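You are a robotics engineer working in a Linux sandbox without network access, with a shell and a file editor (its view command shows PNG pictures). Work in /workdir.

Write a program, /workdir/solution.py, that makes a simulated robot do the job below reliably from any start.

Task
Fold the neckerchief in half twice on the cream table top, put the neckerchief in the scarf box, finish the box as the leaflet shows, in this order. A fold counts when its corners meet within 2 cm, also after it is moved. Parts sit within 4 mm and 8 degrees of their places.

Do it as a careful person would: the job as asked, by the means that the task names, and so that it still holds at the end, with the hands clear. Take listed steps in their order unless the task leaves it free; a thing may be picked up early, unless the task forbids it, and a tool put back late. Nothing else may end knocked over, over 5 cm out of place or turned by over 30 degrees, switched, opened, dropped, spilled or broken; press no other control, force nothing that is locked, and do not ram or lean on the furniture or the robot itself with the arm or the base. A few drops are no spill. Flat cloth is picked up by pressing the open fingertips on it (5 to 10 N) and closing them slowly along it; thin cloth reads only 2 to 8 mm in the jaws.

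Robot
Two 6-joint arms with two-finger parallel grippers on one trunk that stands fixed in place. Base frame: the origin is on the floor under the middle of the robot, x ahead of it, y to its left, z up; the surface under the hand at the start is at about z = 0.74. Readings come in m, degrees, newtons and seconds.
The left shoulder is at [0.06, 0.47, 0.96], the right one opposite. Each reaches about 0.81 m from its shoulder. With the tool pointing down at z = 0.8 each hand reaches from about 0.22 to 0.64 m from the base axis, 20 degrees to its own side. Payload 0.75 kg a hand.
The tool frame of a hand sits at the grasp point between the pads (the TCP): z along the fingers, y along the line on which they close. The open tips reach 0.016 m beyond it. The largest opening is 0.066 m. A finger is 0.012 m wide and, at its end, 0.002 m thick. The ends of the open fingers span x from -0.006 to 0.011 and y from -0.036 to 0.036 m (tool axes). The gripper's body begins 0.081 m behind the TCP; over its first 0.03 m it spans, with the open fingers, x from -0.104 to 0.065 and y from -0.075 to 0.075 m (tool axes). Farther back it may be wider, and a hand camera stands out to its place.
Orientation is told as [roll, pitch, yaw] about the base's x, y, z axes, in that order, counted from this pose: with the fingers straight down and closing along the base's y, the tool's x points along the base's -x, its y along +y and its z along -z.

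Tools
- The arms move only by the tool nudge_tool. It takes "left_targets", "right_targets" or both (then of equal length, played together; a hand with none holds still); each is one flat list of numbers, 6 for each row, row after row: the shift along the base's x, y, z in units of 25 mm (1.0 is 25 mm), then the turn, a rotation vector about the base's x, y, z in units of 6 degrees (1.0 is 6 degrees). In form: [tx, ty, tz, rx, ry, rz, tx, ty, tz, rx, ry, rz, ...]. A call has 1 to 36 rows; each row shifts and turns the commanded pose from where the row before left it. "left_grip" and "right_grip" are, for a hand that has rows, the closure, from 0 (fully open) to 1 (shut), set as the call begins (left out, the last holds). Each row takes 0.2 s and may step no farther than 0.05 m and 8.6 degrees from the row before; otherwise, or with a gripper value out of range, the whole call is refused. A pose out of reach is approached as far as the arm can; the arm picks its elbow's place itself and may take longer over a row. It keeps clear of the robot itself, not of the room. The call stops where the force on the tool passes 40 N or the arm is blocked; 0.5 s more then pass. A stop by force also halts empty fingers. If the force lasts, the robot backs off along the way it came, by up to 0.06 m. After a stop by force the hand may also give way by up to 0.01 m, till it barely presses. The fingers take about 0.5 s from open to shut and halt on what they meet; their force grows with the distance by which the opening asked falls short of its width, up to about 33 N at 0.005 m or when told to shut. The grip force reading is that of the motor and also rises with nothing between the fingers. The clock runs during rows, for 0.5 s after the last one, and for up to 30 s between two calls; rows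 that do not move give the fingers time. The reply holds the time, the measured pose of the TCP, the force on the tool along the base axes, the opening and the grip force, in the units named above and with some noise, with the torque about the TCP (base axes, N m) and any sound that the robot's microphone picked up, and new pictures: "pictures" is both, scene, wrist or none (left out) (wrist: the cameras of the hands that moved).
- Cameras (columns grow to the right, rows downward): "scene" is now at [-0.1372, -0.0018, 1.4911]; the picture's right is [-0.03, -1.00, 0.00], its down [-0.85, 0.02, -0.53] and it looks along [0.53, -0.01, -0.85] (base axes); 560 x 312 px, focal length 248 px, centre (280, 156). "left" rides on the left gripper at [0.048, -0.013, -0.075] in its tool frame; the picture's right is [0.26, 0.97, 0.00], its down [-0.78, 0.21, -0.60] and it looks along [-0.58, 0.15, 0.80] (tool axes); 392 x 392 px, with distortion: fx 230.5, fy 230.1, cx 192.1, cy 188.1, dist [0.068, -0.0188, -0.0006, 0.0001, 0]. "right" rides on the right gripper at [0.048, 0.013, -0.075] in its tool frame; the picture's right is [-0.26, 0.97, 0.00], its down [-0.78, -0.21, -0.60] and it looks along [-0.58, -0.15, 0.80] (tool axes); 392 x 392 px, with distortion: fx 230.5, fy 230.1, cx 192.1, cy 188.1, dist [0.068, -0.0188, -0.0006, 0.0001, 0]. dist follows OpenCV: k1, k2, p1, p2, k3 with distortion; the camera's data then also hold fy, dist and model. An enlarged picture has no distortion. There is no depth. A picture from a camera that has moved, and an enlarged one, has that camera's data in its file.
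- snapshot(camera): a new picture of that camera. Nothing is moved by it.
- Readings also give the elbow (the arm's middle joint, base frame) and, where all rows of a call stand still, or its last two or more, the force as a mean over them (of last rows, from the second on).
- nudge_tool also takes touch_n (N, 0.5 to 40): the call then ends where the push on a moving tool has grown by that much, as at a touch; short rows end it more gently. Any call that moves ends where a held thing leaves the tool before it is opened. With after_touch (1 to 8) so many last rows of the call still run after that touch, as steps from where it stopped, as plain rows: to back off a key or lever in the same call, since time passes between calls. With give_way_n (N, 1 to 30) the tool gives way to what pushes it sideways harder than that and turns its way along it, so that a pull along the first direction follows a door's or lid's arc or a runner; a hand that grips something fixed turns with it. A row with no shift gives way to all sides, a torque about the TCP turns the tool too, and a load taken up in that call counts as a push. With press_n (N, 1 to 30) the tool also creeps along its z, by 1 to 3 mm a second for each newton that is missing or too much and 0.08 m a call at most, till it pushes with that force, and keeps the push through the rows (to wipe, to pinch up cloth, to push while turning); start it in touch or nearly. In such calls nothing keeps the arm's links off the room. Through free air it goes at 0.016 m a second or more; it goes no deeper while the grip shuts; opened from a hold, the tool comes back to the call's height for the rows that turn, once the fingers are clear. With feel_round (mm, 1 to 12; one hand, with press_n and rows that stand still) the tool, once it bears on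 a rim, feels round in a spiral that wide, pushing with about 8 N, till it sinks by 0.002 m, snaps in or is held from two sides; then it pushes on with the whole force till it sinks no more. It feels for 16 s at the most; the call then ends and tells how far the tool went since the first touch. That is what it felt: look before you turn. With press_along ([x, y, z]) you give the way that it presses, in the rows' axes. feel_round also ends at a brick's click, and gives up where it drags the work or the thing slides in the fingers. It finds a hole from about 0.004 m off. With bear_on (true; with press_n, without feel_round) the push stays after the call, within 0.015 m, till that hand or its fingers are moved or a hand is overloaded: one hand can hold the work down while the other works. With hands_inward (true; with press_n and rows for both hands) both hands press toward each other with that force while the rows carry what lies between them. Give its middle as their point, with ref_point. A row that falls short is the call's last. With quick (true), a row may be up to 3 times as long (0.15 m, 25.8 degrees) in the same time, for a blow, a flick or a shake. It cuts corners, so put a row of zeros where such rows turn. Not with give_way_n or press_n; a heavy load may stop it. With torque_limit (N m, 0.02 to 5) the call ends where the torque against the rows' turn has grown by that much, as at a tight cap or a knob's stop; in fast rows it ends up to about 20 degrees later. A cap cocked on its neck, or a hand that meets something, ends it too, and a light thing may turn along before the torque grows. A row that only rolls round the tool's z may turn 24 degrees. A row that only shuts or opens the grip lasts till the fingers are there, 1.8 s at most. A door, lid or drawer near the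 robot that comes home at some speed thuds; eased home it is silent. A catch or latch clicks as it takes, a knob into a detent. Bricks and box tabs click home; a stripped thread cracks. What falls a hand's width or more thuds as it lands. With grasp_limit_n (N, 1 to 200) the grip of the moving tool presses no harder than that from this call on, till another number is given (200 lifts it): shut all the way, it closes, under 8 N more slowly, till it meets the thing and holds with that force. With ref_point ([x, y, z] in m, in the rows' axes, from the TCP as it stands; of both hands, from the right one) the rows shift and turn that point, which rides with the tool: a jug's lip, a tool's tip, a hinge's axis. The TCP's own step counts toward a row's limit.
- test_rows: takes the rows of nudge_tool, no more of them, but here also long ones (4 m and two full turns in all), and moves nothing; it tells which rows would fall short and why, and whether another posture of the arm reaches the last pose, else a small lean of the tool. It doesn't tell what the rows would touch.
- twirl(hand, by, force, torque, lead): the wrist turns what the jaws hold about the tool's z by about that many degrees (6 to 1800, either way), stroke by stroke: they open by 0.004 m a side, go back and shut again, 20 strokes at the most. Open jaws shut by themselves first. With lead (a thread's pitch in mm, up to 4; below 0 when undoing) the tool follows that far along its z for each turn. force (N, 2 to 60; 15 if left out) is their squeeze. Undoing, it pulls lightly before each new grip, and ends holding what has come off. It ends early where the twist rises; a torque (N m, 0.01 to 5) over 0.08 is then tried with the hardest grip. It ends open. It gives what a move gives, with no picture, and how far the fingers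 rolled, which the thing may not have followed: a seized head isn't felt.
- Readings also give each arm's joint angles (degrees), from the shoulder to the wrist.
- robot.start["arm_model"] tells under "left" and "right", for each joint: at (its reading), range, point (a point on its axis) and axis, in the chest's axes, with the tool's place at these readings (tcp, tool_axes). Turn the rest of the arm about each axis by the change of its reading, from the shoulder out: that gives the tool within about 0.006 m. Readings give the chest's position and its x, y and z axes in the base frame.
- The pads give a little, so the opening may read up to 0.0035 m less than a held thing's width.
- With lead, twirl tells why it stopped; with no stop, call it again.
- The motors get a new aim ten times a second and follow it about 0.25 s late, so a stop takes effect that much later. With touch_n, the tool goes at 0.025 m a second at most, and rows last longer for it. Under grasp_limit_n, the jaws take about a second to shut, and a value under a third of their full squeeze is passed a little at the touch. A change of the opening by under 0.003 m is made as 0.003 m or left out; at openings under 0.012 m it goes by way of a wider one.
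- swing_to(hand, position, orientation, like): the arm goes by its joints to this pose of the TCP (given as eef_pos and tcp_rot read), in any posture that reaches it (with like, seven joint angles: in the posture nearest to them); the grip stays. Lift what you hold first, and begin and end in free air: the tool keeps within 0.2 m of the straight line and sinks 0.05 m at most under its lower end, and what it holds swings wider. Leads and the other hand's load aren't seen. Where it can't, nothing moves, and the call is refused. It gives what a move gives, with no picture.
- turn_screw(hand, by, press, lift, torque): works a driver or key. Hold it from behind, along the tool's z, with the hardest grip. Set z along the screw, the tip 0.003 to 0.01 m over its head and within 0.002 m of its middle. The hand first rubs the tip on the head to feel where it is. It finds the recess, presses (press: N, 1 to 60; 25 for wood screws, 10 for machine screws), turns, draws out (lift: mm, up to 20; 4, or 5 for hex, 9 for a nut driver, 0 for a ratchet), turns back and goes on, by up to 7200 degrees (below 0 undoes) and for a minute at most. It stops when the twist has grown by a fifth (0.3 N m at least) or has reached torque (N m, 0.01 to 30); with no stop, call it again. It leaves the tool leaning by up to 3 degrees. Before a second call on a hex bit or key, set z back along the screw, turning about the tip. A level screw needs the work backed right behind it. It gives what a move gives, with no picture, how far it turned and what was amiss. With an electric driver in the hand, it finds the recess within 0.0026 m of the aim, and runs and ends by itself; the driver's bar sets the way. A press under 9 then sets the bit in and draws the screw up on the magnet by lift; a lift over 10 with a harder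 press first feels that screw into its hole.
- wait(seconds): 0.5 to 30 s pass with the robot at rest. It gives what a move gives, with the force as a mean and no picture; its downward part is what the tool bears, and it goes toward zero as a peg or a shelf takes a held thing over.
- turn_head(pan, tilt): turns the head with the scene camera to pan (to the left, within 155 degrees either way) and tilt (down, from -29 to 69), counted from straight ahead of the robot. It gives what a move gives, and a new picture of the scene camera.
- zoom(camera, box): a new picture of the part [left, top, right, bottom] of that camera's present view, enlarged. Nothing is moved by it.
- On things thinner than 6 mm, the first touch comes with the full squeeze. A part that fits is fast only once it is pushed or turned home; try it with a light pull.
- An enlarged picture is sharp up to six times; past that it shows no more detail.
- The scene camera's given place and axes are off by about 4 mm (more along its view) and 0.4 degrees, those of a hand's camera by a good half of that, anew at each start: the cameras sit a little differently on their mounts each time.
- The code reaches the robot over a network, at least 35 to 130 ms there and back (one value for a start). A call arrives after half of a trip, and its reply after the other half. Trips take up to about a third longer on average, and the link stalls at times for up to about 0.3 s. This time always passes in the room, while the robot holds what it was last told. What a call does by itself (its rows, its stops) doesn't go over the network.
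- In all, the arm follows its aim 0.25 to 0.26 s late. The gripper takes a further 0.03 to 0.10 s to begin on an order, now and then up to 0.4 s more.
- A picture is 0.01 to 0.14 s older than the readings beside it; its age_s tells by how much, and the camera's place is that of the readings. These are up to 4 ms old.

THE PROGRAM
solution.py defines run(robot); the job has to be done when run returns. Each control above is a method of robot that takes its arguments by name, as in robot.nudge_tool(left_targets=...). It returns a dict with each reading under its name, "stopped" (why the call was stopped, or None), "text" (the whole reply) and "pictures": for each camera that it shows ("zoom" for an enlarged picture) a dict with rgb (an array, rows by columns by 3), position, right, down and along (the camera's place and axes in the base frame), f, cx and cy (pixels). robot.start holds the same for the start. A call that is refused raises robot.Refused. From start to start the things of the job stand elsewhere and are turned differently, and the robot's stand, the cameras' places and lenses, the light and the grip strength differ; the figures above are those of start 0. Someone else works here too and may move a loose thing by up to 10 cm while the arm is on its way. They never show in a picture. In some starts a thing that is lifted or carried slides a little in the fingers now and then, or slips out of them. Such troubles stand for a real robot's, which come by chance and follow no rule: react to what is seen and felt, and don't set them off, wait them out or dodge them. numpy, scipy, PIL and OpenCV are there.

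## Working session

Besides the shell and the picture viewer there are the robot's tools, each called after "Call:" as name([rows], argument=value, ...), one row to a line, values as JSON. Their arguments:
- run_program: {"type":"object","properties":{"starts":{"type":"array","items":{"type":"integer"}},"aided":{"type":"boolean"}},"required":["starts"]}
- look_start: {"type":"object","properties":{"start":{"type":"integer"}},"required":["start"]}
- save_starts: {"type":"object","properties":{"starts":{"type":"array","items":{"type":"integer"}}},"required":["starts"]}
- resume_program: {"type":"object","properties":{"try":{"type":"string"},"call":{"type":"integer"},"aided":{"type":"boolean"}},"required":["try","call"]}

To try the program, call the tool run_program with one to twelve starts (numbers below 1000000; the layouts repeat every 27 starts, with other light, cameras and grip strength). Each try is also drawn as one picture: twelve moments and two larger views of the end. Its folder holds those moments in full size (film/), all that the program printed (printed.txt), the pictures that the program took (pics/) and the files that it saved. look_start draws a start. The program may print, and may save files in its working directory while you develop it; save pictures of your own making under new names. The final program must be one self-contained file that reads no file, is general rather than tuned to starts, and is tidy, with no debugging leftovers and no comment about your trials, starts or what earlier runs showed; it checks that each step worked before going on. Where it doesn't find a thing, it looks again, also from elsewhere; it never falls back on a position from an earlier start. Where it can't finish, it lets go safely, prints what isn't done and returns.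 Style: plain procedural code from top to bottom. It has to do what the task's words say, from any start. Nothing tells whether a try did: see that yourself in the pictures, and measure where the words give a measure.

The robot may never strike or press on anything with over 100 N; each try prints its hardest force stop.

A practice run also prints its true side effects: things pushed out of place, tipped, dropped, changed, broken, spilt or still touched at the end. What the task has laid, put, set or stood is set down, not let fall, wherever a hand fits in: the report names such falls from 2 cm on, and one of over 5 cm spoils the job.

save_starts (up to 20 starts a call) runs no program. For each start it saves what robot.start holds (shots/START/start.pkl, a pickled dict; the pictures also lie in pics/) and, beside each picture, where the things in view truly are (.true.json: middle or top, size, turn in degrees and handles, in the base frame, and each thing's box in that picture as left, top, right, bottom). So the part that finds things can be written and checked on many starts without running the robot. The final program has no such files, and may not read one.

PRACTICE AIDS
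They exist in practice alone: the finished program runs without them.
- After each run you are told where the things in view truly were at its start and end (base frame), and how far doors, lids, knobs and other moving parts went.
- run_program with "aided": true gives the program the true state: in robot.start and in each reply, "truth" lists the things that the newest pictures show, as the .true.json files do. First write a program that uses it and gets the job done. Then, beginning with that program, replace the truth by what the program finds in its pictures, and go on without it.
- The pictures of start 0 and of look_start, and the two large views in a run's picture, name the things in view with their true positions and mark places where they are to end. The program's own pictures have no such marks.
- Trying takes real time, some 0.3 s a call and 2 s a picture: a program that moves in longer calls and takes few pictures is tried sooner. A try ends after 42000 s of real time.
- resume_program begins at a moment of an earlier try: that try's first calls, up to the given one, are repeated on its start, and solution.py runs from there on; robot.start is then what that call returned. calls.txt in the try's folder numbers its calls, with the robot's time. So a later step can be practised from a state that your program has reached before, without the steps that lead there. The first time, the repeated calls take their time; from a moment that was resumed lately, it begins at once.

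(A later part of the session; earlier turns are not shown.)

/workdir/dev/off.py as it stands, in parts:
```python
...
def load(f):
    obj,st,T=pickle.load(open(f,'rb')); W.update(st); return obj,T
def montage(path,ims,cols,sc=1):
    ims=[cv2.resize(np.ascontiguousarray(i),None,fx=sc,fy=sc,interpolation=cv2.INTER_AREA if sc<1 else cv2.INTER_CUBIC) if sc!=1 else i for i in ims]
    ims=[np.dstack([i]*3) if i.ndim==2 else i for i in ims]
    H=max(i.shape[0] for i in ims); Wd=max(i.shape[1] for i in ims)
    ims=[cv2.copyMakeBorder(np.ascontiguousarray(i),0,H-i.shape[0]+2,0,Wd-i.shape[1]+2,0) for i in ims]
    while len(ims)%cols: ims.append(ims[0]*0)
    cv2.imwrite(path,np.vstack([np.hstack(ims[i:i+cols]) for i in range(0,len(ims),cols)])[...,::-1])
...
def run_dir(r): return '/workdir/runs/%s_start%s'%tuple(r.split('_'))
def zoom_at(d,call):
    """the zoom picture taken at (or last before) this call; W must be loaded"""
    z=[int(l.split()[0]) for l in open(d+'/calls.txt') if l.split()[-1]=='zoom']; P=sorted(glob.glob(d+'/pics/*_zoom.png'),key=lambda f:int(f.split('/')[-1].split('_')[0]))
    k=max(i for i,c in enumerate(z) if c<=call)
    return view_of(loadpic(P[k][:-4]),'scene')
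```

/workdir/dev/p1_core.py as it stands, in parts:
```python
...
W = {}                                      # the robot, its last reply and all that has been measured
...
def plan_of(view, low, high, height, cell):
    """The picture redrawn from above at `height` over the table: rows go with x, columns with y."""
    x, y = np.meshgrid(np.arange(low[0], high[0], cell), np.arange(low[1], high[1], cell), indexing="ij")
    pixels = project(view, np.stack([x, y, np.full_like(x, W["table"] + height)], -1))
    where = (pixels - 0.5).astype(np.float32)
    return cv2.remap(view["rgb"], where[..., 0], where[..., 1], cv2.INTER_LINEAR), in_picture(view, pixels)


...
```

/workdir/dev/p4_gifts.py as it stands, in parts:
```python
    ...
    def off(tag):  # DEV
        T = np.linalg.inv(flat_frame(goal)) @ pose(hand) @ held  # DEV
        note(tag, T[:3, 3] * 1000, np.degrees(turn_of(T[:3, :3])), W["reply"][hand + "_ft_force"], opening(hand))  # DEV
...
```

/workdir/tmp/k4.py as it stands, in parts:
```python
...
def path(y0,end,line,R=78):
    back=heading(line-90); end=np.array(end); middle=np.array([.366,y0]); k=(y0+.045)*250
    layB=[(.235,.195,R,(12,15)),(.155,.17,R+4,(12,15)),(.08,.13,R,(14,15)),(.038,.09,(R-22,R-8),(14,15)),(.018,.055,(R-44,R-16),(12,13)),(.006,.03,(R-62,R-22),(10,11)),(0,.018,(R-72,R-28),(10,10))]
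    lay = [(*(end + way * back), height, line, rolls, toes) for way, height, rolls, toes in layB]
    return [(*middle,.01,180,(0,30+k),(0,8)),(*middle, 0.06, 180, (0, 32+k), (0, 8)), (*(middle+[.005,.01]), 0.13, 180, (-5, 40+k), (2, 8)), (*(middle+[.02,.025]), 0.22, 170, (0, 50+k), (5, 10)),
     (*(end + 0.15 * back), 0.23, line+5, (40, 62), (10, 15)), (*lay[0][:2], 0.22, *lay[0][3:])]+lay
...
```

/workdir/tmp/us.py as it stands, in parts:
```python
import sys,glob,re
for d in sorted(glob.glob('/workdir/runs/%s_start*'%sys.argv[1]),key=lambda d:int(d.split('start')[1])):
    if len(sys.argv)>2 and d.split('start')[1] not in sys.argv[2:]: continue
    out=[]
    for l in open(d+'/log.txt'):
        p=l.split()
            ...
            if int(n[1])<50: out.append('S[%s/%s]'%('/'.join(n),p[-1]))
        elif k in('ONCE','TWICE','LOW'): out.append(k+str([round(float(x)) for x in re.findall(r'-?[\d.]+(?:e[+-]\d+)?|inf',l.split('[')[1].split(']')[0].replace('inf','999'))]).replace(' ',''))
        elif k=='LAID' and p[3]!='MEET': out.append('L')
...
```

```bash
cd /workdir && for r in 117 116; do python3 tmp/f3.py $r | grep -v drawn | sed -e "s/pinched \[('//g; s/', / /g; s/)\]//g" | cut -c1-170; done
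```

```text
0 #248 | step 5.5000 [1.378 2.401] | step 7.5000 [-0.087 0.092] | right 0.002 | left 0.005 | length 0.1737
  once  (-17 189  2) (  1 197  3) ( -1 -197  1) ( -8 -199  7)
  hangB (  9  11 55) ( 13   0 45) (-13   0 33) (-23  -4 30)
  laidB (  0  18  4) (  1  -2  7) ( -1   2  5) ( -3  -1  1)
3 #286 | step 9.5000 [-1.956 2.4 ] | step 10.5000 [-0.249 0.61 ] | right 0.002 | left 0.0045 | length 0.1650
  once  (-10 191  2) (  6 198  2) ( -6 -198  4) (-22 -199 11)
  hangB ( 18  22 40) ( 22   3 34) (-22  -3 36) (-37  22 22)
  laidB (  5  20  5) ( 14   8  3) (-14  -8  1) ( -3  11  1)
4 #416 | step 4.5000 [2.371 1.075] | step 4.0000 [-0.199 3.557] | step 7.0000 [0.803 0.15 ] | right 0.0019 | left 0.0028 | length 0.1715
  once  (-16 195 15) ( -4 196  1) (  4 -196  7) ( -5 -190  5)
  hangB ( 30   2 41) ( 21   2 37) (-21  -2 25) (-20   4 24)
  laidB ( -3   5 16) ( -4   2  4) (  4  -2  1) ( -7   2  1)
6 #446 | step 11.0000 [-3.71 -0.325] | step 16.5000 [0.908 1.789] | right 0.0014 | left 0.0038 | length 0.1736
  once  (-35 176 18) ( -1 198  1) (  1 -198  1) ( -9 -199  1)
  hangB ( 29  31 45) ( 18  -1 28) (-18   1 14) (-21   1 16)
  laidB (-22  33 20) ( -1  -1  2) (  1   1  1) ( -8   0  1)
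8 #339 | step 4.5000 [1.167 0.681] | right 0.0021 | left 0.0033 | length 0.1703
  once  (-13 192 12) ( -1 198  2) (  1 -198  1) (-12 -199  5)
  hangB ( 21  18 64) ( 26   8 54) (-26  -8 35) (-35   4 32)
  laidB ( -7  11 12) (  3   1  4) ( -3  -1  3) ( -1  27  1)
10 #293 | step 7.0000 [1.05 1.483] | right 0.0024 | left 0.0024 | length 0.1755
  once  (-17 188 21) (  3 196  5) ( -3 -196  1) (-16 -199  2)
  hangB ( 39  17 70) (  8  -1 57) ( -8   1 38) ( -7   7 35)
  laidB ( -6  27 23) ( -2   0  5) (  2   0  1) (  1  25  1)
13 #308 | step 7.0000 [-1.795 -1.747] | step 8.0000 [-0.717 0.629] | right 0.0033 | left 0.003 | length 0.1796
  once  (-15 200  4) ( -7 198  4) (  7 -198  1) ( -6 -191  6)
  hangB ( 17  -4 59) ( 11   4 49) (-11  -4 36) (-11   5 36)
  laidB ( -6  -1  6) ( -4   1  4) (  4  -1  2) ( -1   5  1)
18 #525 | step 14.5000 [-2.58 2.504] | step 14.0000 [-3.089 -1.703] | step 14.5000 [-0.407 -2.101] | right 0.002 | left 0.002 | length 0.1702
  once  (-10 190  4) (  0 197  2) (  0 -197  1) (-13 -198  5)
  hangB ( 11   6 45) ( 15   4 37) (-15  -4 42) (-32   0 33)
  laidB ( 12  13  5) ( 18   5  2) (-18  -5  4) (-12  -4  1)
20 #486 | step 5.0000 [ 0.58 -1.518] | right 0.0021 | left 0.0051 | length 0.1662
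  once  (-28 183  2) (  0 197  1) (  0 -197  5) (-13 -197  9)
  hangB (  5  14 63) ( 20   3 39) (-20  -3 39) (-21   0 38)
  laidB (-21  11  5) (  1   0  1) ( -1   0  1) ( -9   3  1)
22 #408 | step 7.5000 [-1.003 1.58 ] | right 0.0025 | left 0.0028 | length 0.1769
  once  ( -9 201  2) (  2 194  1) ( -2 -194  7) (-12 -192  7)
  hangB ( 20  -3 53) ( 20   1 51) (-20  -1 39) (-32   6 34)
  laidB (  1   2  3) ( -1   2  3) (  1  -2  1) (  1  12  1)
```

```bash
cd /workdir && cat tmp/sq.py && cat dev/off.py && ls runs/118_start51 | head -80 | tr '\n' ' '
```

```text
import sys; sys.path.insert(0,'/workdir/dev')
from off import *
# sq.py cols RUN_S:call[:kind] : plan round the true corners, with them marked
ims=[]
for a in sys.argv[2:]:
    r,c,*k=a.split(':'); k=k[0] if k else 'state'
    F=sorted((int(f.split('/')[-1].split('_')[0]),f) for f in glob.glob(run_dir(r)+'/[0-9]*_%s.pkl'%k)); n,f=[x for x in F if x[0]<=int(c)][-1]
    v,T=load(f); v=v[0] if isinstance(v,tuple) else v; cell=.0009
    C=np.array(T['neckerchief']['own_corners']); m=np.array(T['neckerchief']['centre'][:2]); h=np.array([.135,.135 if k!='drawn' else .2])
    im=plan_of(v,m-h,m+h,.003,cell)[0][::-1,::-1].copy()
    for p in C: q=(p[:2]-m+h)/cell; cv2.circle(im,(int(im.shape[1]-1-q[1]),int(im.shape[0]-1-q[0])),2,(0,255,255),-1)
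    cv2.putText(im,'%s %d'%(r,n),(2,12),0,.4,(0,0,0),1); ims.append(im)
montage('/workdir/tmp/a.png',ims,int(sys.argv[1]))
"""offline helper: from off import *"""
import glob,pickle,json,sys
for _p in sorted(glob.glob('/workdir/dev/p[1-7]*.py')): exec(compile(open(_p).read(),_p,'exec'))
np.set_printoptions(precision=3,suppress=True,linewidth=200)
def note(*a): print(*a)
def mark(*a): pass
def dump(*a): pass
def meet(*a): pass
def loadpic(base):
    p=json.load(open(base+'.json')); p['rgb']=cv2.imread(base+'.png')[...,::-1].copy()
    for k in('position','right','down','along'): p[k]=np.array(p[k])
    return p
def start(s):
    d=pickle.load(open(f'/workdir/shots/{s}/start.pkl','rb'))
    W.update(reply=d,table=.74,scene={'mount':np.eye(4)}); load_arms(d)
    v=view_of(d['pictures']['scene'],'scene'); learn_tint(v); W['overview']=v
    T={t['name']:t for t in json.load(open(f'/workdir/shots/{s}/pics/000_scene.true.json'))['things'] if 'centre' in t}
    return v,T
def load(f):
    obj,st,T=pickle.load(open(f,'rb')); W.update(st); return obj,T
def montage(path,ims,cols,sc=1):
    ims=[cv2.resize(np.ascontiguousarray(i),None,fx=sc,fy=sc,interpolation=cv2.INTER_AREA if sc<1 else cv2.INTER_CUBIC) if sc!=1 else i for i in ims]
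    ims=[np.dstack([i]*3) if i.ndim==2 else i for i in ims]
    H=max(i.shape[0] for i in ims); Wd=max(i.shape[1] for i in ims)
    ims=[cv2.copyMakeBorder(np.ascontiguousarray(i),0,H-i.shape[0]+2,0,Wd-i.shape[1]+2,0) for i in ims]
    while len(ims)%cols: ims.append(ims[0]*0)
    cv2.imwrite(path,np.vstack([np.hstack(ims[i:i+cols]) for i in range(0,len(ims),cols)])[...,::-1])
def draw_corners(v,plan,corners,T=None,sc=1.0):
    lo=plan['low']; hi=lo+np.array(plan['ink'].shape)*plan['cell']; c=.0015/sc
    im=plan_of(v,lo,hi,.002,c)[0][::-1,::-1].copy()
    def px(p): q=(np.asarray(p)[:2]-lo)/c; return (int(im.shape[1]-1-q[1]),int(im.shape[0]-1-q[0]))
    for sh,m in corners:
        for k in (1,2): cv2.line(im,px(sh[0]),px(sh[0]+.07*sh[k]),(0,255,0) if m<.5 else (0,160,255),1)
        cv2.putText(im,'%.2f'%m,px(sh[0]),0,.45,(0,0,0),1)
    if T and 'neckerchief' in T:
        for p in T['neckerchief']['own_corners']: cv2.circle(im,px(p),3,(0,255,255),1)
    return im
def draw_nodes(v,plan,sheets,T=None,sc=1.0):
    im=draw_corners(v,plan,[],T,sc); lo=plan['low']; c=.0015/sc
    def px(p): q=(np.asarray(p)[:2]-lo)/c; return (int(im.shape[1]-1-q[1]),int(im.shape[0]-1-q[0]))
    for n,sh in sheets.items():
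        p=on_sheet(sh,NODES[list(n)])
        for k in (1,2): cv2.line(im,px(p-.012*sh[k]),px(p+.012*sh[k]),(0,255,0),1)
    return im
def margins(grips,path,show=True):
    worst={}
    for h in HANDS:
        poses=[bar_poses(grips,*p)[h] for p in path]; q=solve_arm(h,poses[0],None,-30); out=[]
        for A,B in zip(poses,poses[1:]):
            Q=[]
            for t in np.linspace(0,1,7)[1:]:
                q=None if q is None else solve_arm(h,between(A,B,t),q,-60)
                if q is not None: Q.append(np.degrees(q))
            if q is None: out.append((-99,'X')); continue
            Q=np.array(Q); c=clearance(gripper_points(B,0),np.array([PLATE]))
            m=[Q[:,2].min()-20,Q[:,4].min()-8,126-Q[:,4].max(),175-abs(Q[:,5]).max(),175-abs(Q[:,3]).max(),c*1000,70-Q[:,1].max()]
            out.append((round(min(m)),'espRfPh'[int(np.argmin(m))]))
        if show: print(h,' '.join('%d%s'%o for o in out))
        worst[h]=min(out)
    return worst
def run_dir(r): return '/workdir/runs/%s_start%s'%tuple(r.split('_'))
def zoom_at(d,call):
    """the zoom picture taken at (or last before) this call; W must be loaded"""
    z=[int(l.split()[0]) for l in open(d+'/calls.txt') if l.split()[-1]=='zoom']; P=sorted(glob.glob(d+'/pics/*_zoom.png'),key=lambda f:int(f.split('/')[-1].split('_')[0]))
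    k=max(i for i,c in enumerate(z) if c<=call)
    return view_of(loadpic(P[k][:-4]),'scene')
100_state.pkl 100_tip.pkl 101_close_right.pkl 123_trail.pkl 124_tip.pkl 125_close_left.pkl 140_trail.pkl 143_tip.pkl 144_close_right.pkl 167_laid.pkl 179_state.pkl 180_close_left.pkl 180_close_right.pkl 208_state.pkl 210_low.pkl 213_close_right.pkl 230_close_right.pkl 232_step.pkl 234_drawn.pkl 238_close_left.pkl 276_state.pkl 278_low.pkl 280_tip.pkl 281_close_left.pkl 295_trail.pkl 296_tip.pkl 297_close_right.pkl 312_trail.pkl 315_tip.pkl 316_close_right.pkl 339_laid.pkl 351_state.pkl 352_close_left.pkl 352_close_right.pkl 380_state.pkl 380_tip.pkl 381_close_right.pkl 395_trail.pkl 396_tip.pkl 397_close_left.pkl 412_trail.pkl 415_tip.pkl 416_close_left.pkl 439_laid.pkl 451_state.pkl 452_close_left.pkl 452_close_right.pkl 487_state.pkl 489_low.pkl 492_close_right.pkl 509_close_right.pkl 511_step.pkl 513_drawn.pkl 517_close_left.pkl 555_state.pkl 557_low.pkl 577_boxed.pkl 588_boxed.pkl 589_x.pkl calls.txt film film.png log.txt mark_098_look.pkl mark_136_PC.pkl mark_177_look.pkl mark_194_hangA.pkl mark_206_look.pkl mark_249_heldB.pkl mark_255_hangB.pkl mark_257_laidB.pkl mark_274_look.pkl mark_308_PC.pkl mark_349_look.pkl mark_366_hangA.pkl mark_378_look.pkl mark_408_PC.pkl mark_449_look.pkl mark_473_hangA.pkl mark_485_look.pkl 
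```

```bash
cd /workdir && python3 tmp/sq.py 5 118_28:514 118_36:676 118_38:315 118_39:362 118_39:573 118_41:402 118_43:328 118_43:595 118_44:361 118_46:420 118_51:280 118_51:559 118_52:457 118_53:334
```

```text
(no output)
```

View /workdir/tmp/a.png

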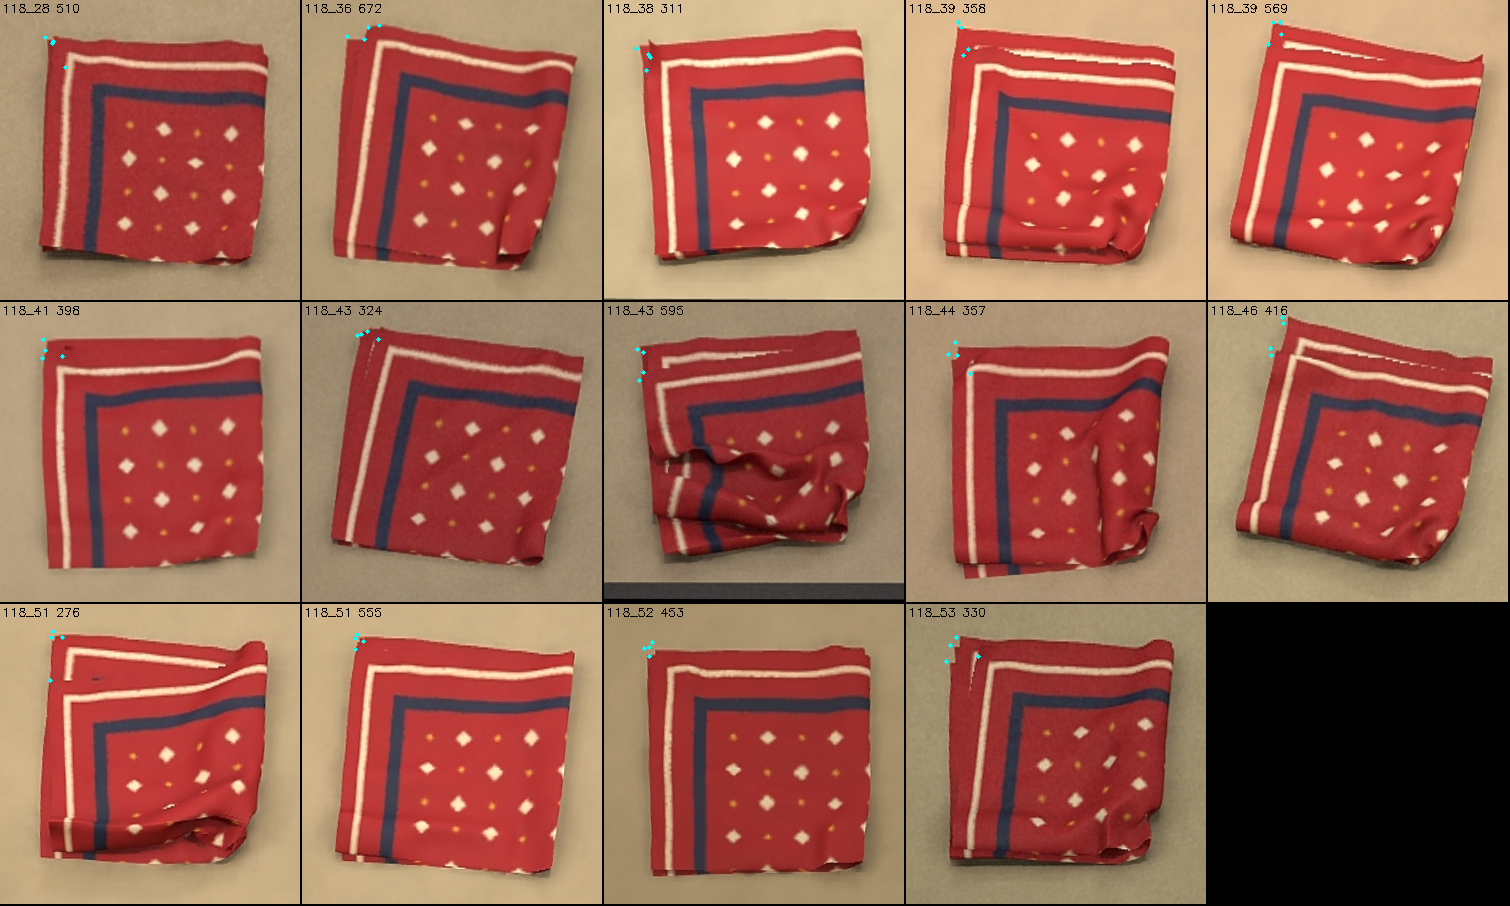

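```bash
cd /workdir && cat > tmp/lp.py <<'E'
import sys,re; sys.path.insert(0,'/workdir/dev')
from off import *
# lp.py RUN.. : left wrist view before the F2 pinch, fingers marked
ims=[]
for r in sys.argv[1:]:
  for d in sorted(glob.glob('/workdir/runs/%s_start*'%r),key=lambda d:int(d.split('start')[1])):
    L=open(d+'/log.txt').read().split('\n')
    for i,l in enumerate(L):
        p=l.split()
        if len(p)>2 and p[2]=='length':
            c=int(p[1][1:]); w=float(re.findall(r'[\d.]+',[x for x in L[:i] if 'pinched' in x][-1])[-1])
            pr=[x for x in L[:i] if ' pressed ' in x][-1]; off=np.array([float(x) for x in re.findall(r'-?[\d.]+',pr.split('array')[1])])/1000
            F=sorted((int(f.split('/')[-1].split('_')[0]),f) for f in glob.glob(d+'/[0-9]*_close_left.pkl')); n,f=[x for x in F if x[0]<=c][-1]
            (v,pv,xy),T=load(f); cell=.0005; h=np.array([.05,.07])
            cl=[x for x in L[i-12:i] if 'close look left' in x]
            if cl: xy=xy+np.array([float(x) for x in cl[-1].split('[')[1].split(']')[0].split()])/1000
            im=plan_of(v,xy-h,xy+h,.003,cell)[0][::-1,::-1].copy()
            def px(p): q=(p-xy+h)/cell; return (int(im.shape[1]-1-q[1]),int(im.shape[0]-1-q[0]))
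            for s in(-1,1): cv2.line(im,px(xy+off[:2]+[.006,s*.0225]),px(xy+off[:2]+[-.011,s*.0225]),(0,255,255),2)
            cv2.putText(im,'%s %d w%.0f'%(d.split('/')[-1].replace('start',''),n,w*1e4),(2,im.shape[0]-4),0,.45,(0,0,255),1); ims.append(im)
montage('/workdir/tmp/a.png',ims,5)
E
python3 tmp/lp.py 118 117
```

```text
(no output)
```

View /workdir/tmp/a.png

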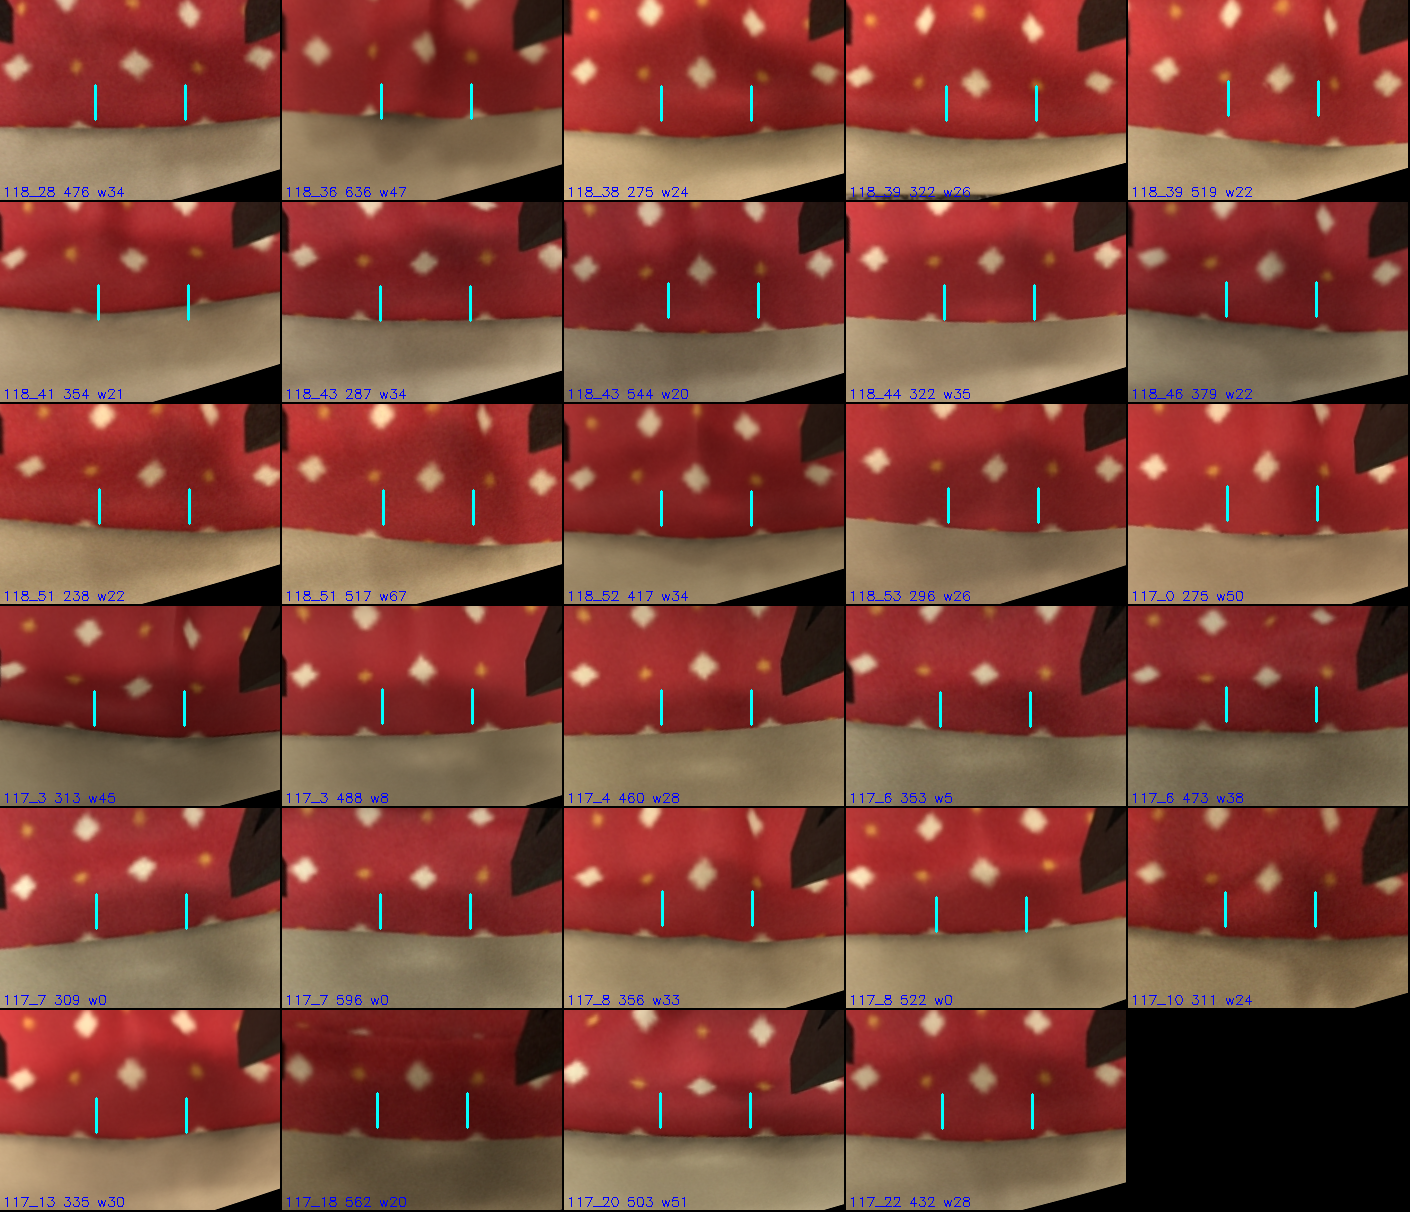

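```bash
cd /workdir && grep -n "GIFT\|pack \|move \|TROUBLE\|!!\|sunk\|felt\|pressed down\|righting\|gripped\|~~\|close guest\|close lip" runs/118_start41/log.txt | awk -F: '$1>0' | sed -n '/GIFT/,$p' | cut -d: -f2- | cut -c1-150 | head -90
```

```text
752 #434 GIFT scent bottle forward_gift
752 #440 pack scent bottle [ 0.584  0.547 89.932] None inf
752 #440 move left scent bottle [ 0.584  0.547 89.932] (270, 0, 0.01) [ 0.34  -0.013 45.   ]
771 #446 gripped 0.039 16.0 [-2.454 -0.142 -2.963]
801 #465 GIFT scent bottle forward_gift
801 #471 pack scent bottle [ 0.339 -0.016 41.161] (0, 0, 0.017) 0.11939650478462305
820 #479 gripped 0.0203 12.2 [ 1.063 -1.46  -1.16 ]
842 #496 sunk [ 1.569 -1.856  2.83 ] [-0.6   -0.157 -0.157] [1.9, 2.1, 3.0] 0.0203
850 #503 GIFT cedar block forward_gift
850 #509 pack cedar block [ 0.602  0.424 -1.031] None inf
850 #509 move left cedar block [ 0.602  0.424 -1.031] (0, 0, 0.01) [  0.34   -0.013 315.   ]
871 #519 gripped 0.026 16.3 [-3.295 -0.098 -1.597]
898 #537 GIFT cedar block forward_gift
898 #543 pack cedar block [ 0.338 -0.015 44.776] (0, 0, 0.017) 0.09494199749727167
914 #549 gripped 0.026 15.6 [ 0.386 -1.754 -1.157]
937 #567 sunk [1.779 0.296 2.812] [ 0.199 -0.563 -0.06 ] [1.6, 0.4, 3.0] 0.026
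944 #574 GIFT ring case forward_gift
944 #580 pack ring case [0.603 0.324 0.028] None inf
944 #580 move left ring case [0.603 0.324 0.028] (0, 0, 0.01) [  0.34   -0.013 315.   ]
964 #588 gripped 0.0294 12.5 [ 1.38   0.642 -2.112]
990 #606 GIFT ring case forward_gift
990 #612 pack ring case [ 0.339 -0.016 45.816] (0, 0, 0.017) 0.08661961601657105
1009 #620 gripped 0.0294 12.5 [ 0.978 -0.42  -2.078]
1032 #638 sunk [ 0.608 -0.253  3.794] [ 0.179 -0.12  -0.103] [1.3, 0.1, 4.3] 0.0294
1039 #645 GIFT guest soap forward_gift
1039 #651 pack guest soap [ 0.561 -0.633 90.157] (270, 0, 0.017) 0.12577188244793422
1046 #653 close guest soap [0.295 1.387 0.   ] 0.3493111141305718 0.30310198829972695
1054 #657 gripped 0.0354 13.1 [-0.715  2.178 -1.603]
1075 #676 sunk [-1.251 -0.584  3.028] [-0.211  0.092 -0.196] [-1.0, 0.0, 8.4] 0.0354
1082 #683 GIFT lip balm forward_gift
1082 #689 pack lip balm [ 0.601 -0.535 90.414] (270, 0, 0.017) 0.04997745456872913
1089 #691 close lip balm [ 0.195  0.788 -0.   ] 0.6260239407339157 0.3255794291029886
1098 #698 gripped 0.0221 12.6 [-0.363  0.968 -1.857]
1119 #717 sunk [ 1.067 -0.783  3.098] [-0.218  0.095  0.262] [-4.2, 0.5, 7.7] 0.0221
1126 #724 GIFT guest soap press_down
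1143 #738 pressed down guest soap [0.191 1.315 0.558]
1148 #744 GIFT lip balm press_down
1162 #756 pressed down lip balm [0.341 0.383 5.084]
1166 #762 GIFT lip balm press_down
1183 #776 pressed down lip balm [1.075 0.658 4.908]
1188 #782 GIFT lip balm forward_gift
1188 #788 move right lip balm [ 0.5   -0.532 -0.056] (270, 0, 0.017) [  0.36   -0.133 135.   ]
1200 #790 close lip balm [ 6.132 -2.091 -0.   ] -1.6487502135570438 0.9529168232412321
1212 #796 gripped 0.0291 16.4 [ 7.781 -2.902  8.453]
1218 #802 GIFT guest soap press_down
1235 #816 pressed down guest soap [-0.245 -1.097  0.258]
1240 #822 GIFT guest soap forward_gift
1267 #839 GIFT guest soap press_down
1284 #853 pressed down guest soap [0.214 0.608 0.457]
1289 #859 GIFT guest soap press_down
1305 #873 pressed down guest soap [-0.113 -0.265  0.468]
1310 #879 GIFT guest soap forward_gift
1318 #887 move right guest soap [ 0.499 -0.492 87.174] (0, 0, 0.017) [ 0.42  -0.213 45.   ]
1329 #889 close guest soap [ 0.09  -1.774  0.   ] 1.202457325924243 0.9007175964172822
1339 #896 gripped 0.0252 12.8 [-0.62   0.678 -1.073]
1366 #917 GIFT guest soap forward_gift
1366 #923 pack guest soap [ 0.423 -0.212 44.667] (270, 0, 0.017) 0.5624312915688766
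1374 #925 close guest soap [-0.496  0.091  0.   ] 0.8372042298947804 0.30114436000010003
1383 #931 gripped 0.0354 12.3 [-0.027 -1.931 -0.692]
1405 #949 sunk [ 0.519 -1.193  2.762] [-0.259  0.151  0.065] [-0.3, 0.5, 5.3] 0.0354
1411 #956 GIFT guest soap press_down
1429 #970 pressed down guest soap [-0.003 -0.296  0.469]
1434 #976 GIFT guest soap press_down
1451 #990 pressed down guest soap [ 0.727 -0.713  0.784]
1456 #996 GIFT lip balm press_down
1470 #1007 pressed down lip balm [-3.026  1.074 -3.647]
1474 #1013 GIFT guest soap forward_gift
1482 #1021 move right guest soap [ 0.501 -0.496 92.391] (180, 0, 0.017) [  0.42   -0.213 225.   ]
1494 #1023 close guest soap [ 0.598  0.788 -0.   ] -6.659732597733239 0.8861610825706328
1499 #1026 gripped 0.0255 15.8 [-1.652 -0.175 -0.544]
1526 #1048 GIFT lip balm press_down
1542 #1060 pressed down lip balm [-0.662  0.447 -3.227]
1546 #1066 GIFT lip balm forward_gift
1546 #1072 move right lip balm [  0.501  -0.54  188.541] (180, 0, 0.017) [  0.36   -0.133 270.   ]
1570 #1074 close lip balm [ 1.074 -0.811 -0.   ] 39.64426600097073 1.108620099024803
1574 #1079 GIFT lip balm press_down
1590 #1092 pressed down lip balm [-2.044  0.884 -4.954]
1594 #1098 GIFT lip balm press_down
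1608 #1110 pressed down lip balm [-0.08   0.404  3.209]
1613 #1116 GIFT lip balm forward_gift
1613 #1121 move right lip balm [  0.502  -0.541 228.186] (180, 0, 0.017) [  0.36   -0.153 180.   ]
1632 #1123 close lip balm [10.853 -1.408 -0.   ] -78.04169934398988 0.9878624087788211
1635 #1128 GIFT lip balm press_down
1649 #1139 pressed down lip balm [ 0.177 -1.496 -3.403]
1749 #1215 sunk [ 1.422  0.174 24.37 ] [-0.249 -0.108  0.163] [-2.0, 0.5, 6.4] 0.0265
```

```bash
cd /workdir && grep "GIFT\|pack \|move \|TROUBLE\|!!\|sunk\|felt\|pressed down\|righting\|gripped\|~~\|close guest\|close lip\|seated? guest" runs/118_start44/log.txt | sed -n '/GIFT guest/,$p' | cut -c1-150 | head -70
```

```text
1165 #711 GIFT guest soap forward_gift
1165 #715 pack guest soap [  0.583  -0.565 180.741] (90, 0, 0.017) 0.5519259963901512
1172 #717 close guest soap [ 1.262  1.589 -0.   ] -1.2141476376061746 0.3775317637908439
1181 #723 gripped 0.0351 13.1 [-0.64  -0.971 -1.222]
1203 #741 sunk [-0.444  0.897  4.675] [ 0.158  0.015 -0.151] [3.3, 0.9, 5.3] 0.0351
1209 #748 seated? guest soap [ 3.737  0.312 -8.662] 4.257284305643534
1209 #748 GIFT guest soap press_down
1227 #762 pressed down guest soap [ 0.16  -0.453  0.812]
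1233 #768 seated? guest soap [ 4.061 -1.358 -8.929] 3.362679534528329
1233 #768 GIFT guest soap press_down
1250 #782 pressed down guest soap [ 0.838 -0.592  0.695]
1255 #788 seated? guest soap [ 3.332 -0.958 -8.721] 4.046273843275668
1255 #788 GIFT guest soap forward_gift
1263 #794 move right guest soap [ 0.498 -0.437 90.176] (0, 0, 0.017) [ 0.42  -0.162 45.   ]
1276 #796 close guest soap [-0.626 -1.39   0.   ] 0.9053004692164137 0.8858190395116757
1281 #799 gripped 0.0252 13.3 [-1.085  0.366 -1.365]
1310 #821 GIFT guest soap forward_gift
1310 #827 pack guest soap [ 0.423 -0.161 45.002] (270, 0, 0.017) 0.5947180074391156
1320 #829 close guest soap [-1.507  0.773  0.   ] 0.8401939171521065 0.33915792665232897
1325 #832 gripped 0.0351 13.4 [ 0.326 -0.325  0.232]
1327 #835 !! nudge_tool stopped in row 5 (right hand): the held thing left the tool; the commanded pose is now the measured one []
1335 #840 GIFT guest soap forward_gift
1335 #846 pack guest soap [ 0.431 -0.177 47.133] (270, 0, 0.017) 0.5655037968098888
1344 #848 close guest soap [-1.573  0.466  0.   ] 0.6436591235136007 0.3086450762125534
1353 #854 gripped 0.0351 12.9 [ 1.593  0.181 -0.999]
1375 #871 sunk [0.666 0.099 6.333] [-0.148  0.047  0.233] [2.8, 0.8, 5.4] 0.0351
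1381 #878 seated? guest soap [ 3.544 -1.587 -8.517] 2.936664785611055
1381 #878 GIFT guest soap press_down
1398 #891 pressed down guest soap [-0.287 -1.023  0.822]
1404 #897 seated? guest soap [ 2.75   0.461 -6.787] 2.269231844656839
1404 #897 GIFT guest soap press_down
1421 #911 pressed down guest soap [ 0.709 -0.069  0.721]
1426 #917 seated? guest soap [ 2.375  1.042 -5.738] 1.8753943843764673
1426 #917 GIFT guest soap forward_gift
1426 #923 move right guest soap [ 0.493 -0.435 81.724] (0, 0, 0.017) [ 0.42  -0.162 45.   ]
1442 #925 close guest soap [-1.153 -3.305  0.   ] 7.808080634809102 0.8529234534224536
1450 #931 gripped 0.0252 13.5 [-1.755  0.039 -2.566]
1474 #948 GIFT guest soap forward_gift
1474 #952 pack guest soap [ 0.425 -0.16  45.49 ] (270, 0, 0.017) 0.5911285437622574
1482 #954 close guest soap [-1.395  0.761  0.   ] 0.25769432781342516 0.34618186478040824
1489 #958 gripped 0.0351 13.6 [-0.823  0.095 -0.781]
1491 #961 !! nudge_tool stopped in row 5 (right hand): the held thing left the tool; the commanded pose is now the measured one []
1498 #966 GIFT guest soap forward_gift
1498 #970 pack guest soap [ 0.429 -0.17  51.995] (270, 0, 0.017) 0.537024822022498
1508 #972 close guest soap [-1.378  0.349  0.   ] 0.4497516426819459 0.3194770240801521
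1513 #975 gripped 0.0351 13.9 [ 0.073  0.062 -0.123]
1535 #992 sunk [ 1.058 -1.998  3.961] [-0.489  0.088 -0.005] [0.3, 1.7, 4.0] 0.0351
1542 #999 seated? guest soap [ 2.625 -0.01  -6.253] 1.9411471941712486
1542 #999 GIFT lip balm forward_gift
1542 #1005 pack lip balm [ 0.601 -0.484 89.944] (270, 0, 0.017) 0.009240440588100186
1550 #1007 close lip balm [0.923 1.924 0.   ] 1.328889388803944 0.425564947300184
1560 #1014 gripped 0.0223 14.0 [ 0.592  0.184 -0.869]
1580 #1031 sunk [-0.459 -2.157  3.475] [-0.52   0.025 -0.146] [5.7, -1.3, 3.7] 0.0223
1670 #1106 sunk [-0.299  0.421 22.666] [ 0.101 -0.115  0.028] [-4.2, -0.3, 13.2] 0.0264
```

```bash
cd /workdir && cat dev/p3_see.py; grep "seated?" runs/118_start41/log.txt | sed -n '7,30p' | cut -c1-100
```

```text
# ---------------------------------------------------------------- finding the gifts

# In the leaflet's order: the body's size, its redness and blueness, the hues (directions in the plane of these
# two) that it shows in light and shade, and its pocket's place across the box.
GIFTS = {
    "scent bottle": ((0.0385, 0.0205, 0.024), (0.36, 0.19), (-5, 48), 0.0905),
    "cedar block": ((0.0265, 0.0265, 0.031), (0.44, -0.27), (-52, -15), 0.0428),
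    "ring case": ((0.0295, 0.0295, 0.030), (-0.50, -0.14), (160, 245), -0.0010),
    "guest soap": ((0.036, 0.026, 0.028), (0.15, 0.50), (45, 95), -0.0490),
    "lip balm": ((0.023, 0.023, 0.029), (0.17, -1.10), (-92, -66), -0.0945),
}
SEAMS = {"ring case": 0.0185, "lip balm": 0.0185}
POCKET_ROW, POCKET_TOP, POCKET_FLOOR = 0.123, 0.016, 0.004
ROUNDING = 0.002                            # radius of the gifts' edges
COMPASS = np.array([heading(angle) for angle in range(0, 360, 10)])


def gift_mask(view, name):
    """The pixels that have the gift's colour."""
    if "colour" not in view:
        view["colour"] = colour(view, blur=0.6)
    red, blue, _ = view["colour"]
    _, own, (first, last), _ = GIFTS[name]
    share = np.hypot(red, blue) / np.linalg.norm(own)
    mask = ((np.degrees(np.arctan2(blue, red)) - first) % 360 < last - first) & (share > 0.4) & (share < 1.8)
    if name == "scent bottle":              # red cloth next to white looks pink
        mask &= cv2.dilate((red > 0.72).astype(np.uint8), np.ones((5, 5))) == 0
    return cv2.morphologyEx(mask.astype(np.uint8), cv2.MORPH_OPEN, cv2.getStructuringElement(cv2.MORPH_CROSS, (3, 3)))


def pixel_size(view, point):
    return dist(view["T"][:3, 3], point) / view["f"][0]


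def gift_patches(view, name):
    """Patches of the gift's colour and of about its size, likeliest first: (score, xy, pixels)."""
    size, own = GIFTS[name][:2]
    mask = gift_mask(view, name)
    band = (0.014 if name == "guest soap" else 0.005) / pixel_size(view, on_level(view, view["centre"], 0.02))
    count, labels = cv2.connectedComponents(cv2.dilate(mask, np.ones((int(np.clip(band, 3, 45)),) * 2)))
    patches = []
    for label in range(1, count):
        rows, columns = np.nonzero((labels == label) & (mask > 0))
        if len(rows) < 12:
            continue
        pixels = np.c_[columns, rows] + 0.5
        xy = on_level(view, pixels.mean(0), size[2] / 2)[:2]
        whole = project(view, apply(flat_frame([*xy, 20]), block(*size[:2], 0, size[2])))
        areas = [cv2.contourArea(cv2.convexHull(p.astype(np.float32))) for p in (pixels, whole)]
        off = dist([np.median(part[rows, columns]) for part in view["colour"][:2]], own)
        if 0.2 < areas[0] / areas[1] < 1.5 and len(rows) > 0.4 * areas[0] and off < 0.25:
            patches.append((abs(np.log(areas[0] / areas[1] / 0.85)) + 5 * off, xy, pixels))
    return sorted(patches, key=lambda patch: patch[0])


def spread_of(view, points, rounding=0.0):
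    """How far the picture of these points reaches in each direction, in pixels."""
    return (project(view, points) @ COMPASS.T).max(0) + rounding / pixel_size(view, points.mean(0))


def gift_misses(view, size, T, pixels):
    """By how much a gift's outline in the picture passes that of its model at the frame T."""
    core = block(size[0] - 2 * ROUNDING, size[1] - 2 * ROUNDING, ROUNDING, size[2] - ROUNDING)
    seen = (pixels @ COMPASS.T).max(0) + 0.5
    return (seen - spread_of(view, apply(T, core), ROUNDING)) * pixel_size(view, T[:3, 3])


def lenient(misses):
    """Misses in millimetres, weighted so that a hidden part of an outline counts for little."""
    mm = misses * 1000
    return np.where(mm > 0, np.sqrt(2 * (np.hypot(1, mm) - 1)), -0.7 * np.sqrt(np.log1p((mm / 0.7) ** 2)))


def fit_gift(view, size, xy, pixels, height=0.0):
    """The place (x, y, yaw of the long side) that explains a patch best, and how badly it does."""
    fits = [least_squares(lambda p: lenient(gift_misses(view, size, flat_frame(p, height), pixels)), [*xy, yaw],
                          x_scale=[1e-3, 1e-3, 3.0], max_nfev=20)
            for yaw in range(0, 90 if size[0] == size[1] else 180, 30)]
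    best = min(fits, key=lambda fit: fit.cost)
    return best.x, float(np.sqrt(np.mean(best.fun ** 2)))


def table_middle():
    """The y of the middle of the free part of the table, between the box and the lid."""
    return W["middle"]


def survey():
    """With the hands out of the way: notes where the box, the lid, the cloth and the gifts are."""
    park(*HANDS)
    look()
    for name in ("lid", "box"):
        place = find_carton(name, W["overview"])
        if place is not None and dist(place[:2], W[name][:2]) > 0.012 and (name == "lid" or dist(W["lid"][:2], W["box"][:2]) > 0.25):
            place = locate_carton(name)[0]
            W[name] = W[name] if place is None else place
    y = table_middle()
    found, cloth = {}, []
    for side in (1, -1):
        view = look_at([above((x, y + side * across), 0.0) for x in (0.22, 0.8) for across in (-0.03, 0.68)])
        for name in GIFTS:
            for score, xy, _ in gift_patches(view, name):
                if 0.17 < xy[0] < 0.85 and abs(xy[1] - y) < 0.72:
                    on_lid = dist(xy, W["lid"][:2]) < 0.2 and clearance([above(xy, 0.0)], carton_blocks("lid")) < 0.01
                    found.setdefault(name, []).append((score + 2 * on_lid + 8 * max(xy[0] - 0.78, 0), tuple(xy)))
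        rgb, seen = plan_of(view, (0.2, y - 0.7), (0.8, y + 0.7), 0.01, 0.005)
        cloth.append(seen & cloth_red(view, rgb))
    W["gifts"] = {name: np.array(min(places)[1]) for name, places in found.items() if min(places)[0] < 2.9}
    cover = cv2.resize((cloth[0] | cloth[1]).astype(np.float32), None, fx=0.25, fy=0.25, interpolation=cv2.INTER_AREA)
    W["cloth"] = np.argwhere(cover > 0.2) * 0.02 + [0.208, y - 0.692]


def cloth_red(view, rgb=None):
    red, blue, _ = colour(view, rgb, 0.6)
    return (red > 0.58) & (blue > -0.08)


def support(view, pixels):
    """The height of what a gift seen at these pixels stands on (the lid, the box's insert or floor, the table), and its xy."""
    for name, height, start in (("lid", LID_HIGH, -1.0), ("box", POCKET_TOP, POCKET_ROW - 0.029), ("box", 0.011, -1.0)):
        xy = on_level(view, pixels.mean(0), height + 0.014)[:2]
        local = apply(np.linalg.inv(flat_frame(W[name])), [*xy, 0])[:2]
        if local[0] > start and (abs(local) < SHAPES[name][0, :2]).all():
            return height, xy
    return 0.0, on_level(view, pixels.mean(0), 0.014)[:2]


def stances(name):
    """The gift's size and its own frame (z toward its top): as it stands, as it lies with its top along x, and upside down."""
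    length, width, high = GIFTS[name][0]
    on_side = (high, length, width), frame([-high / 2, 0, width / 2], [[0, 0, 1], [1, 0, 0], [0, 1, 0]])
    on_end = (high, width, length), frame([-high / 2, 0, length / 2], [[0, 0, 1], [0, 1, 0], [-1, 0, 0]])
    on_top = (length, width, high), frame([0, 0, high], FINGERS_DOWN)
    return [((length, width, high), np.eye(4)), on_side] + [on_end] * (length != width) + [on_top] * (name in SEAMS)


def top_shows(view, name, own):
    """How clearly the cap, or the seam under the gift's lid, shows where it is due for this frame of the gift: 0 to 1."""
    (length, width, _), (red, blue, light) = GIFTS[name][0], view["colour"]
    if name == "scent bottle":
        return float(np.mean(sample(blue, project(view, apply(own, block(0.006, 0.006, 0.028, 0.032)))) < -0.3))
    if name not in SEAMS:
        return 0.0
    eye, marks = apply(np.linalg.inv(own), view["T"][:3, 3]), []
    for face in COMPASS[::9]:
        if unit(eye)[:2] @ face > 0.25:
            line = face * width / 2 + np.linspace(-0.3, 0.3, 9)[:, None] * width * face[::-1]
            image = red if name == "ring case" else -light
            profile = np.array([sample(image, project(view, apply(own, np.c_[line, np.full(9, z)]))).mean()
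                                for z in SEAMS[name] + np.arange(-0.005, 0.0051, 0.0005)])
            marks.append((profile[6:-6] - np.maximum(profile[:-12], profile[12:])).max())
    return float(np.clip(max(marks, default=0) / 0.1, 0, 1))


def gift_in(view, name, near, within):
    """The gift as this picture shows it within some distance of `near`, or None."""
    fits = []
    for _, _, pixels in gift_patches(view, name)[:3]:
        height, xy = support(view, pixels)
        for lying, (size, own) in enumerate(stances(name) if dist(xy, near[:2]) < within else []):
            fitted, miss = fit_gift(view, size, xy, pixels, height)
            for yaw in range(0, 360 if lying else 1, 90 if abs(size[0] - size[1]) < 0.002 else 180):
                place = fitted + [0, 0, yaw]
                doubt = miss - 0.6 * top_shows(view, name, flat_frame(place, height) @ own) + 0.35 * (lying > 0)
                fits.append({"name": name, "size": size, "place": place, "height": height, "lying": lying > 0, "miss": miss, "doubt": doubt})
    gift = min((fit for fit in fits if fit["miss"] < (2.5 if fit["height"] else 1.4)), key=lambda fit: fit["doubt"], default=None)
    note("gift_in", name, view["camera"], gift and (gift["place"], gift["height"], "LYING" * gift["lying"], "%.2f" % gift["miss"]))
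    W["fits"] = fits  # DEV
    return gift
1039 #645 seated? scent bottle [ 0.945  0.184 -3.051] 1.0506312463679095
1039 #645 seated? cedar block [  0.208   0.861 -87.574] 0.7548001173070609
1039 #645 seated? ring case [  0.356  -0.198 -90.067] 0.6969226529306789
1082 #683 seated? scent bottle [ 0.894  0.046 -2.869] 1.0628795393046626
1082 #683 seated? cedar block [  0.009   0.738 -87.204] 0.7865531707037108
1082 #683 seated? ring case [  0.473   0.624 -91.049] 0.6344007710423997
1082 #683 seated? guest soap [-0.039 -0.223  1.405] 0.6350034181186476
1126 #724 seated? scent bottle [ 1.077  0.44  -1.993] 1.003083371295017
1126 #724 seated? cedar block [  0.009   0.994 -90.441] 0.8440306325846532
1126 #724 seated? ring case [  0.391   0.269 -91.101] 0.7701481100883382
1126 #724 seated? guest soap [ 0.909  0.147 -1.018] 1.7501353508939894
1126 #724 seated? lip balm [ 2.506  1.822 -2.607] 1.6534619309407035
1148 #744 seated? scent bottle [ 0.982  0.295 -2.573] 1.0366931940402877
1148 #744 seated? cedar block [  0.043   0.913 -86.345] 0.8876616987659576
1148 #744 seated? ring case [  0.574   0.174 -92.069] 0.840662216763777
1148 #744 seated? guest soap [ 0.085  0.1   -0.153] 0.6434144453791139
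1148 #744 seated? lip balm [  2.329   1.917 -92.529] 1.682325667321101
1166 #762 seated? scent bottle [ 1.369  0.181 -1.027] 1.032488584860834
1166 #762 seated? cedar block [ -0.214   0.899 -90.728] 0.9044522177529579
1166 #762 seated? ring case [  0.504   0.042 -92.337] 0.8229303247638072
1166 #762 seated? guest soap [-0.072  0.246  0.187] 0.6751636380953351
1166 #762 seated? lip balm [  2.359   1.259 -92.464] 1.628927127904153
1188 #782 seated? scent bottle [ 0.936  0.44  -2.278] 1.0801112949246947
1188 #782 seated? cedar block [  0.015   0.833 -90.691] 0.9296656963371471
```

```bash
cd /workdir && cat > tmp/gs.py <<'E'
import sys; sys.path.insert(0,'/workdir/dev')
from off import *
ims=[]
for a in sys.argv[1:]:
    r,c=a.split(':'); d=run_dir(r)
    W.update(pickle.load(open(glob.glob(d+'/mark_*_gifts.pkl')[0],'rb'))[0])
    ims.append(zoom_at(d,int(c))['rgb'])
montage('/workdir/tmp/a.png',ims,2)
E
python3 tmp/gs.py 118_41:683 118_41:724 118_41:762 118_41:1048 118_44:748 118_44:999
```

```text
(no output)
```

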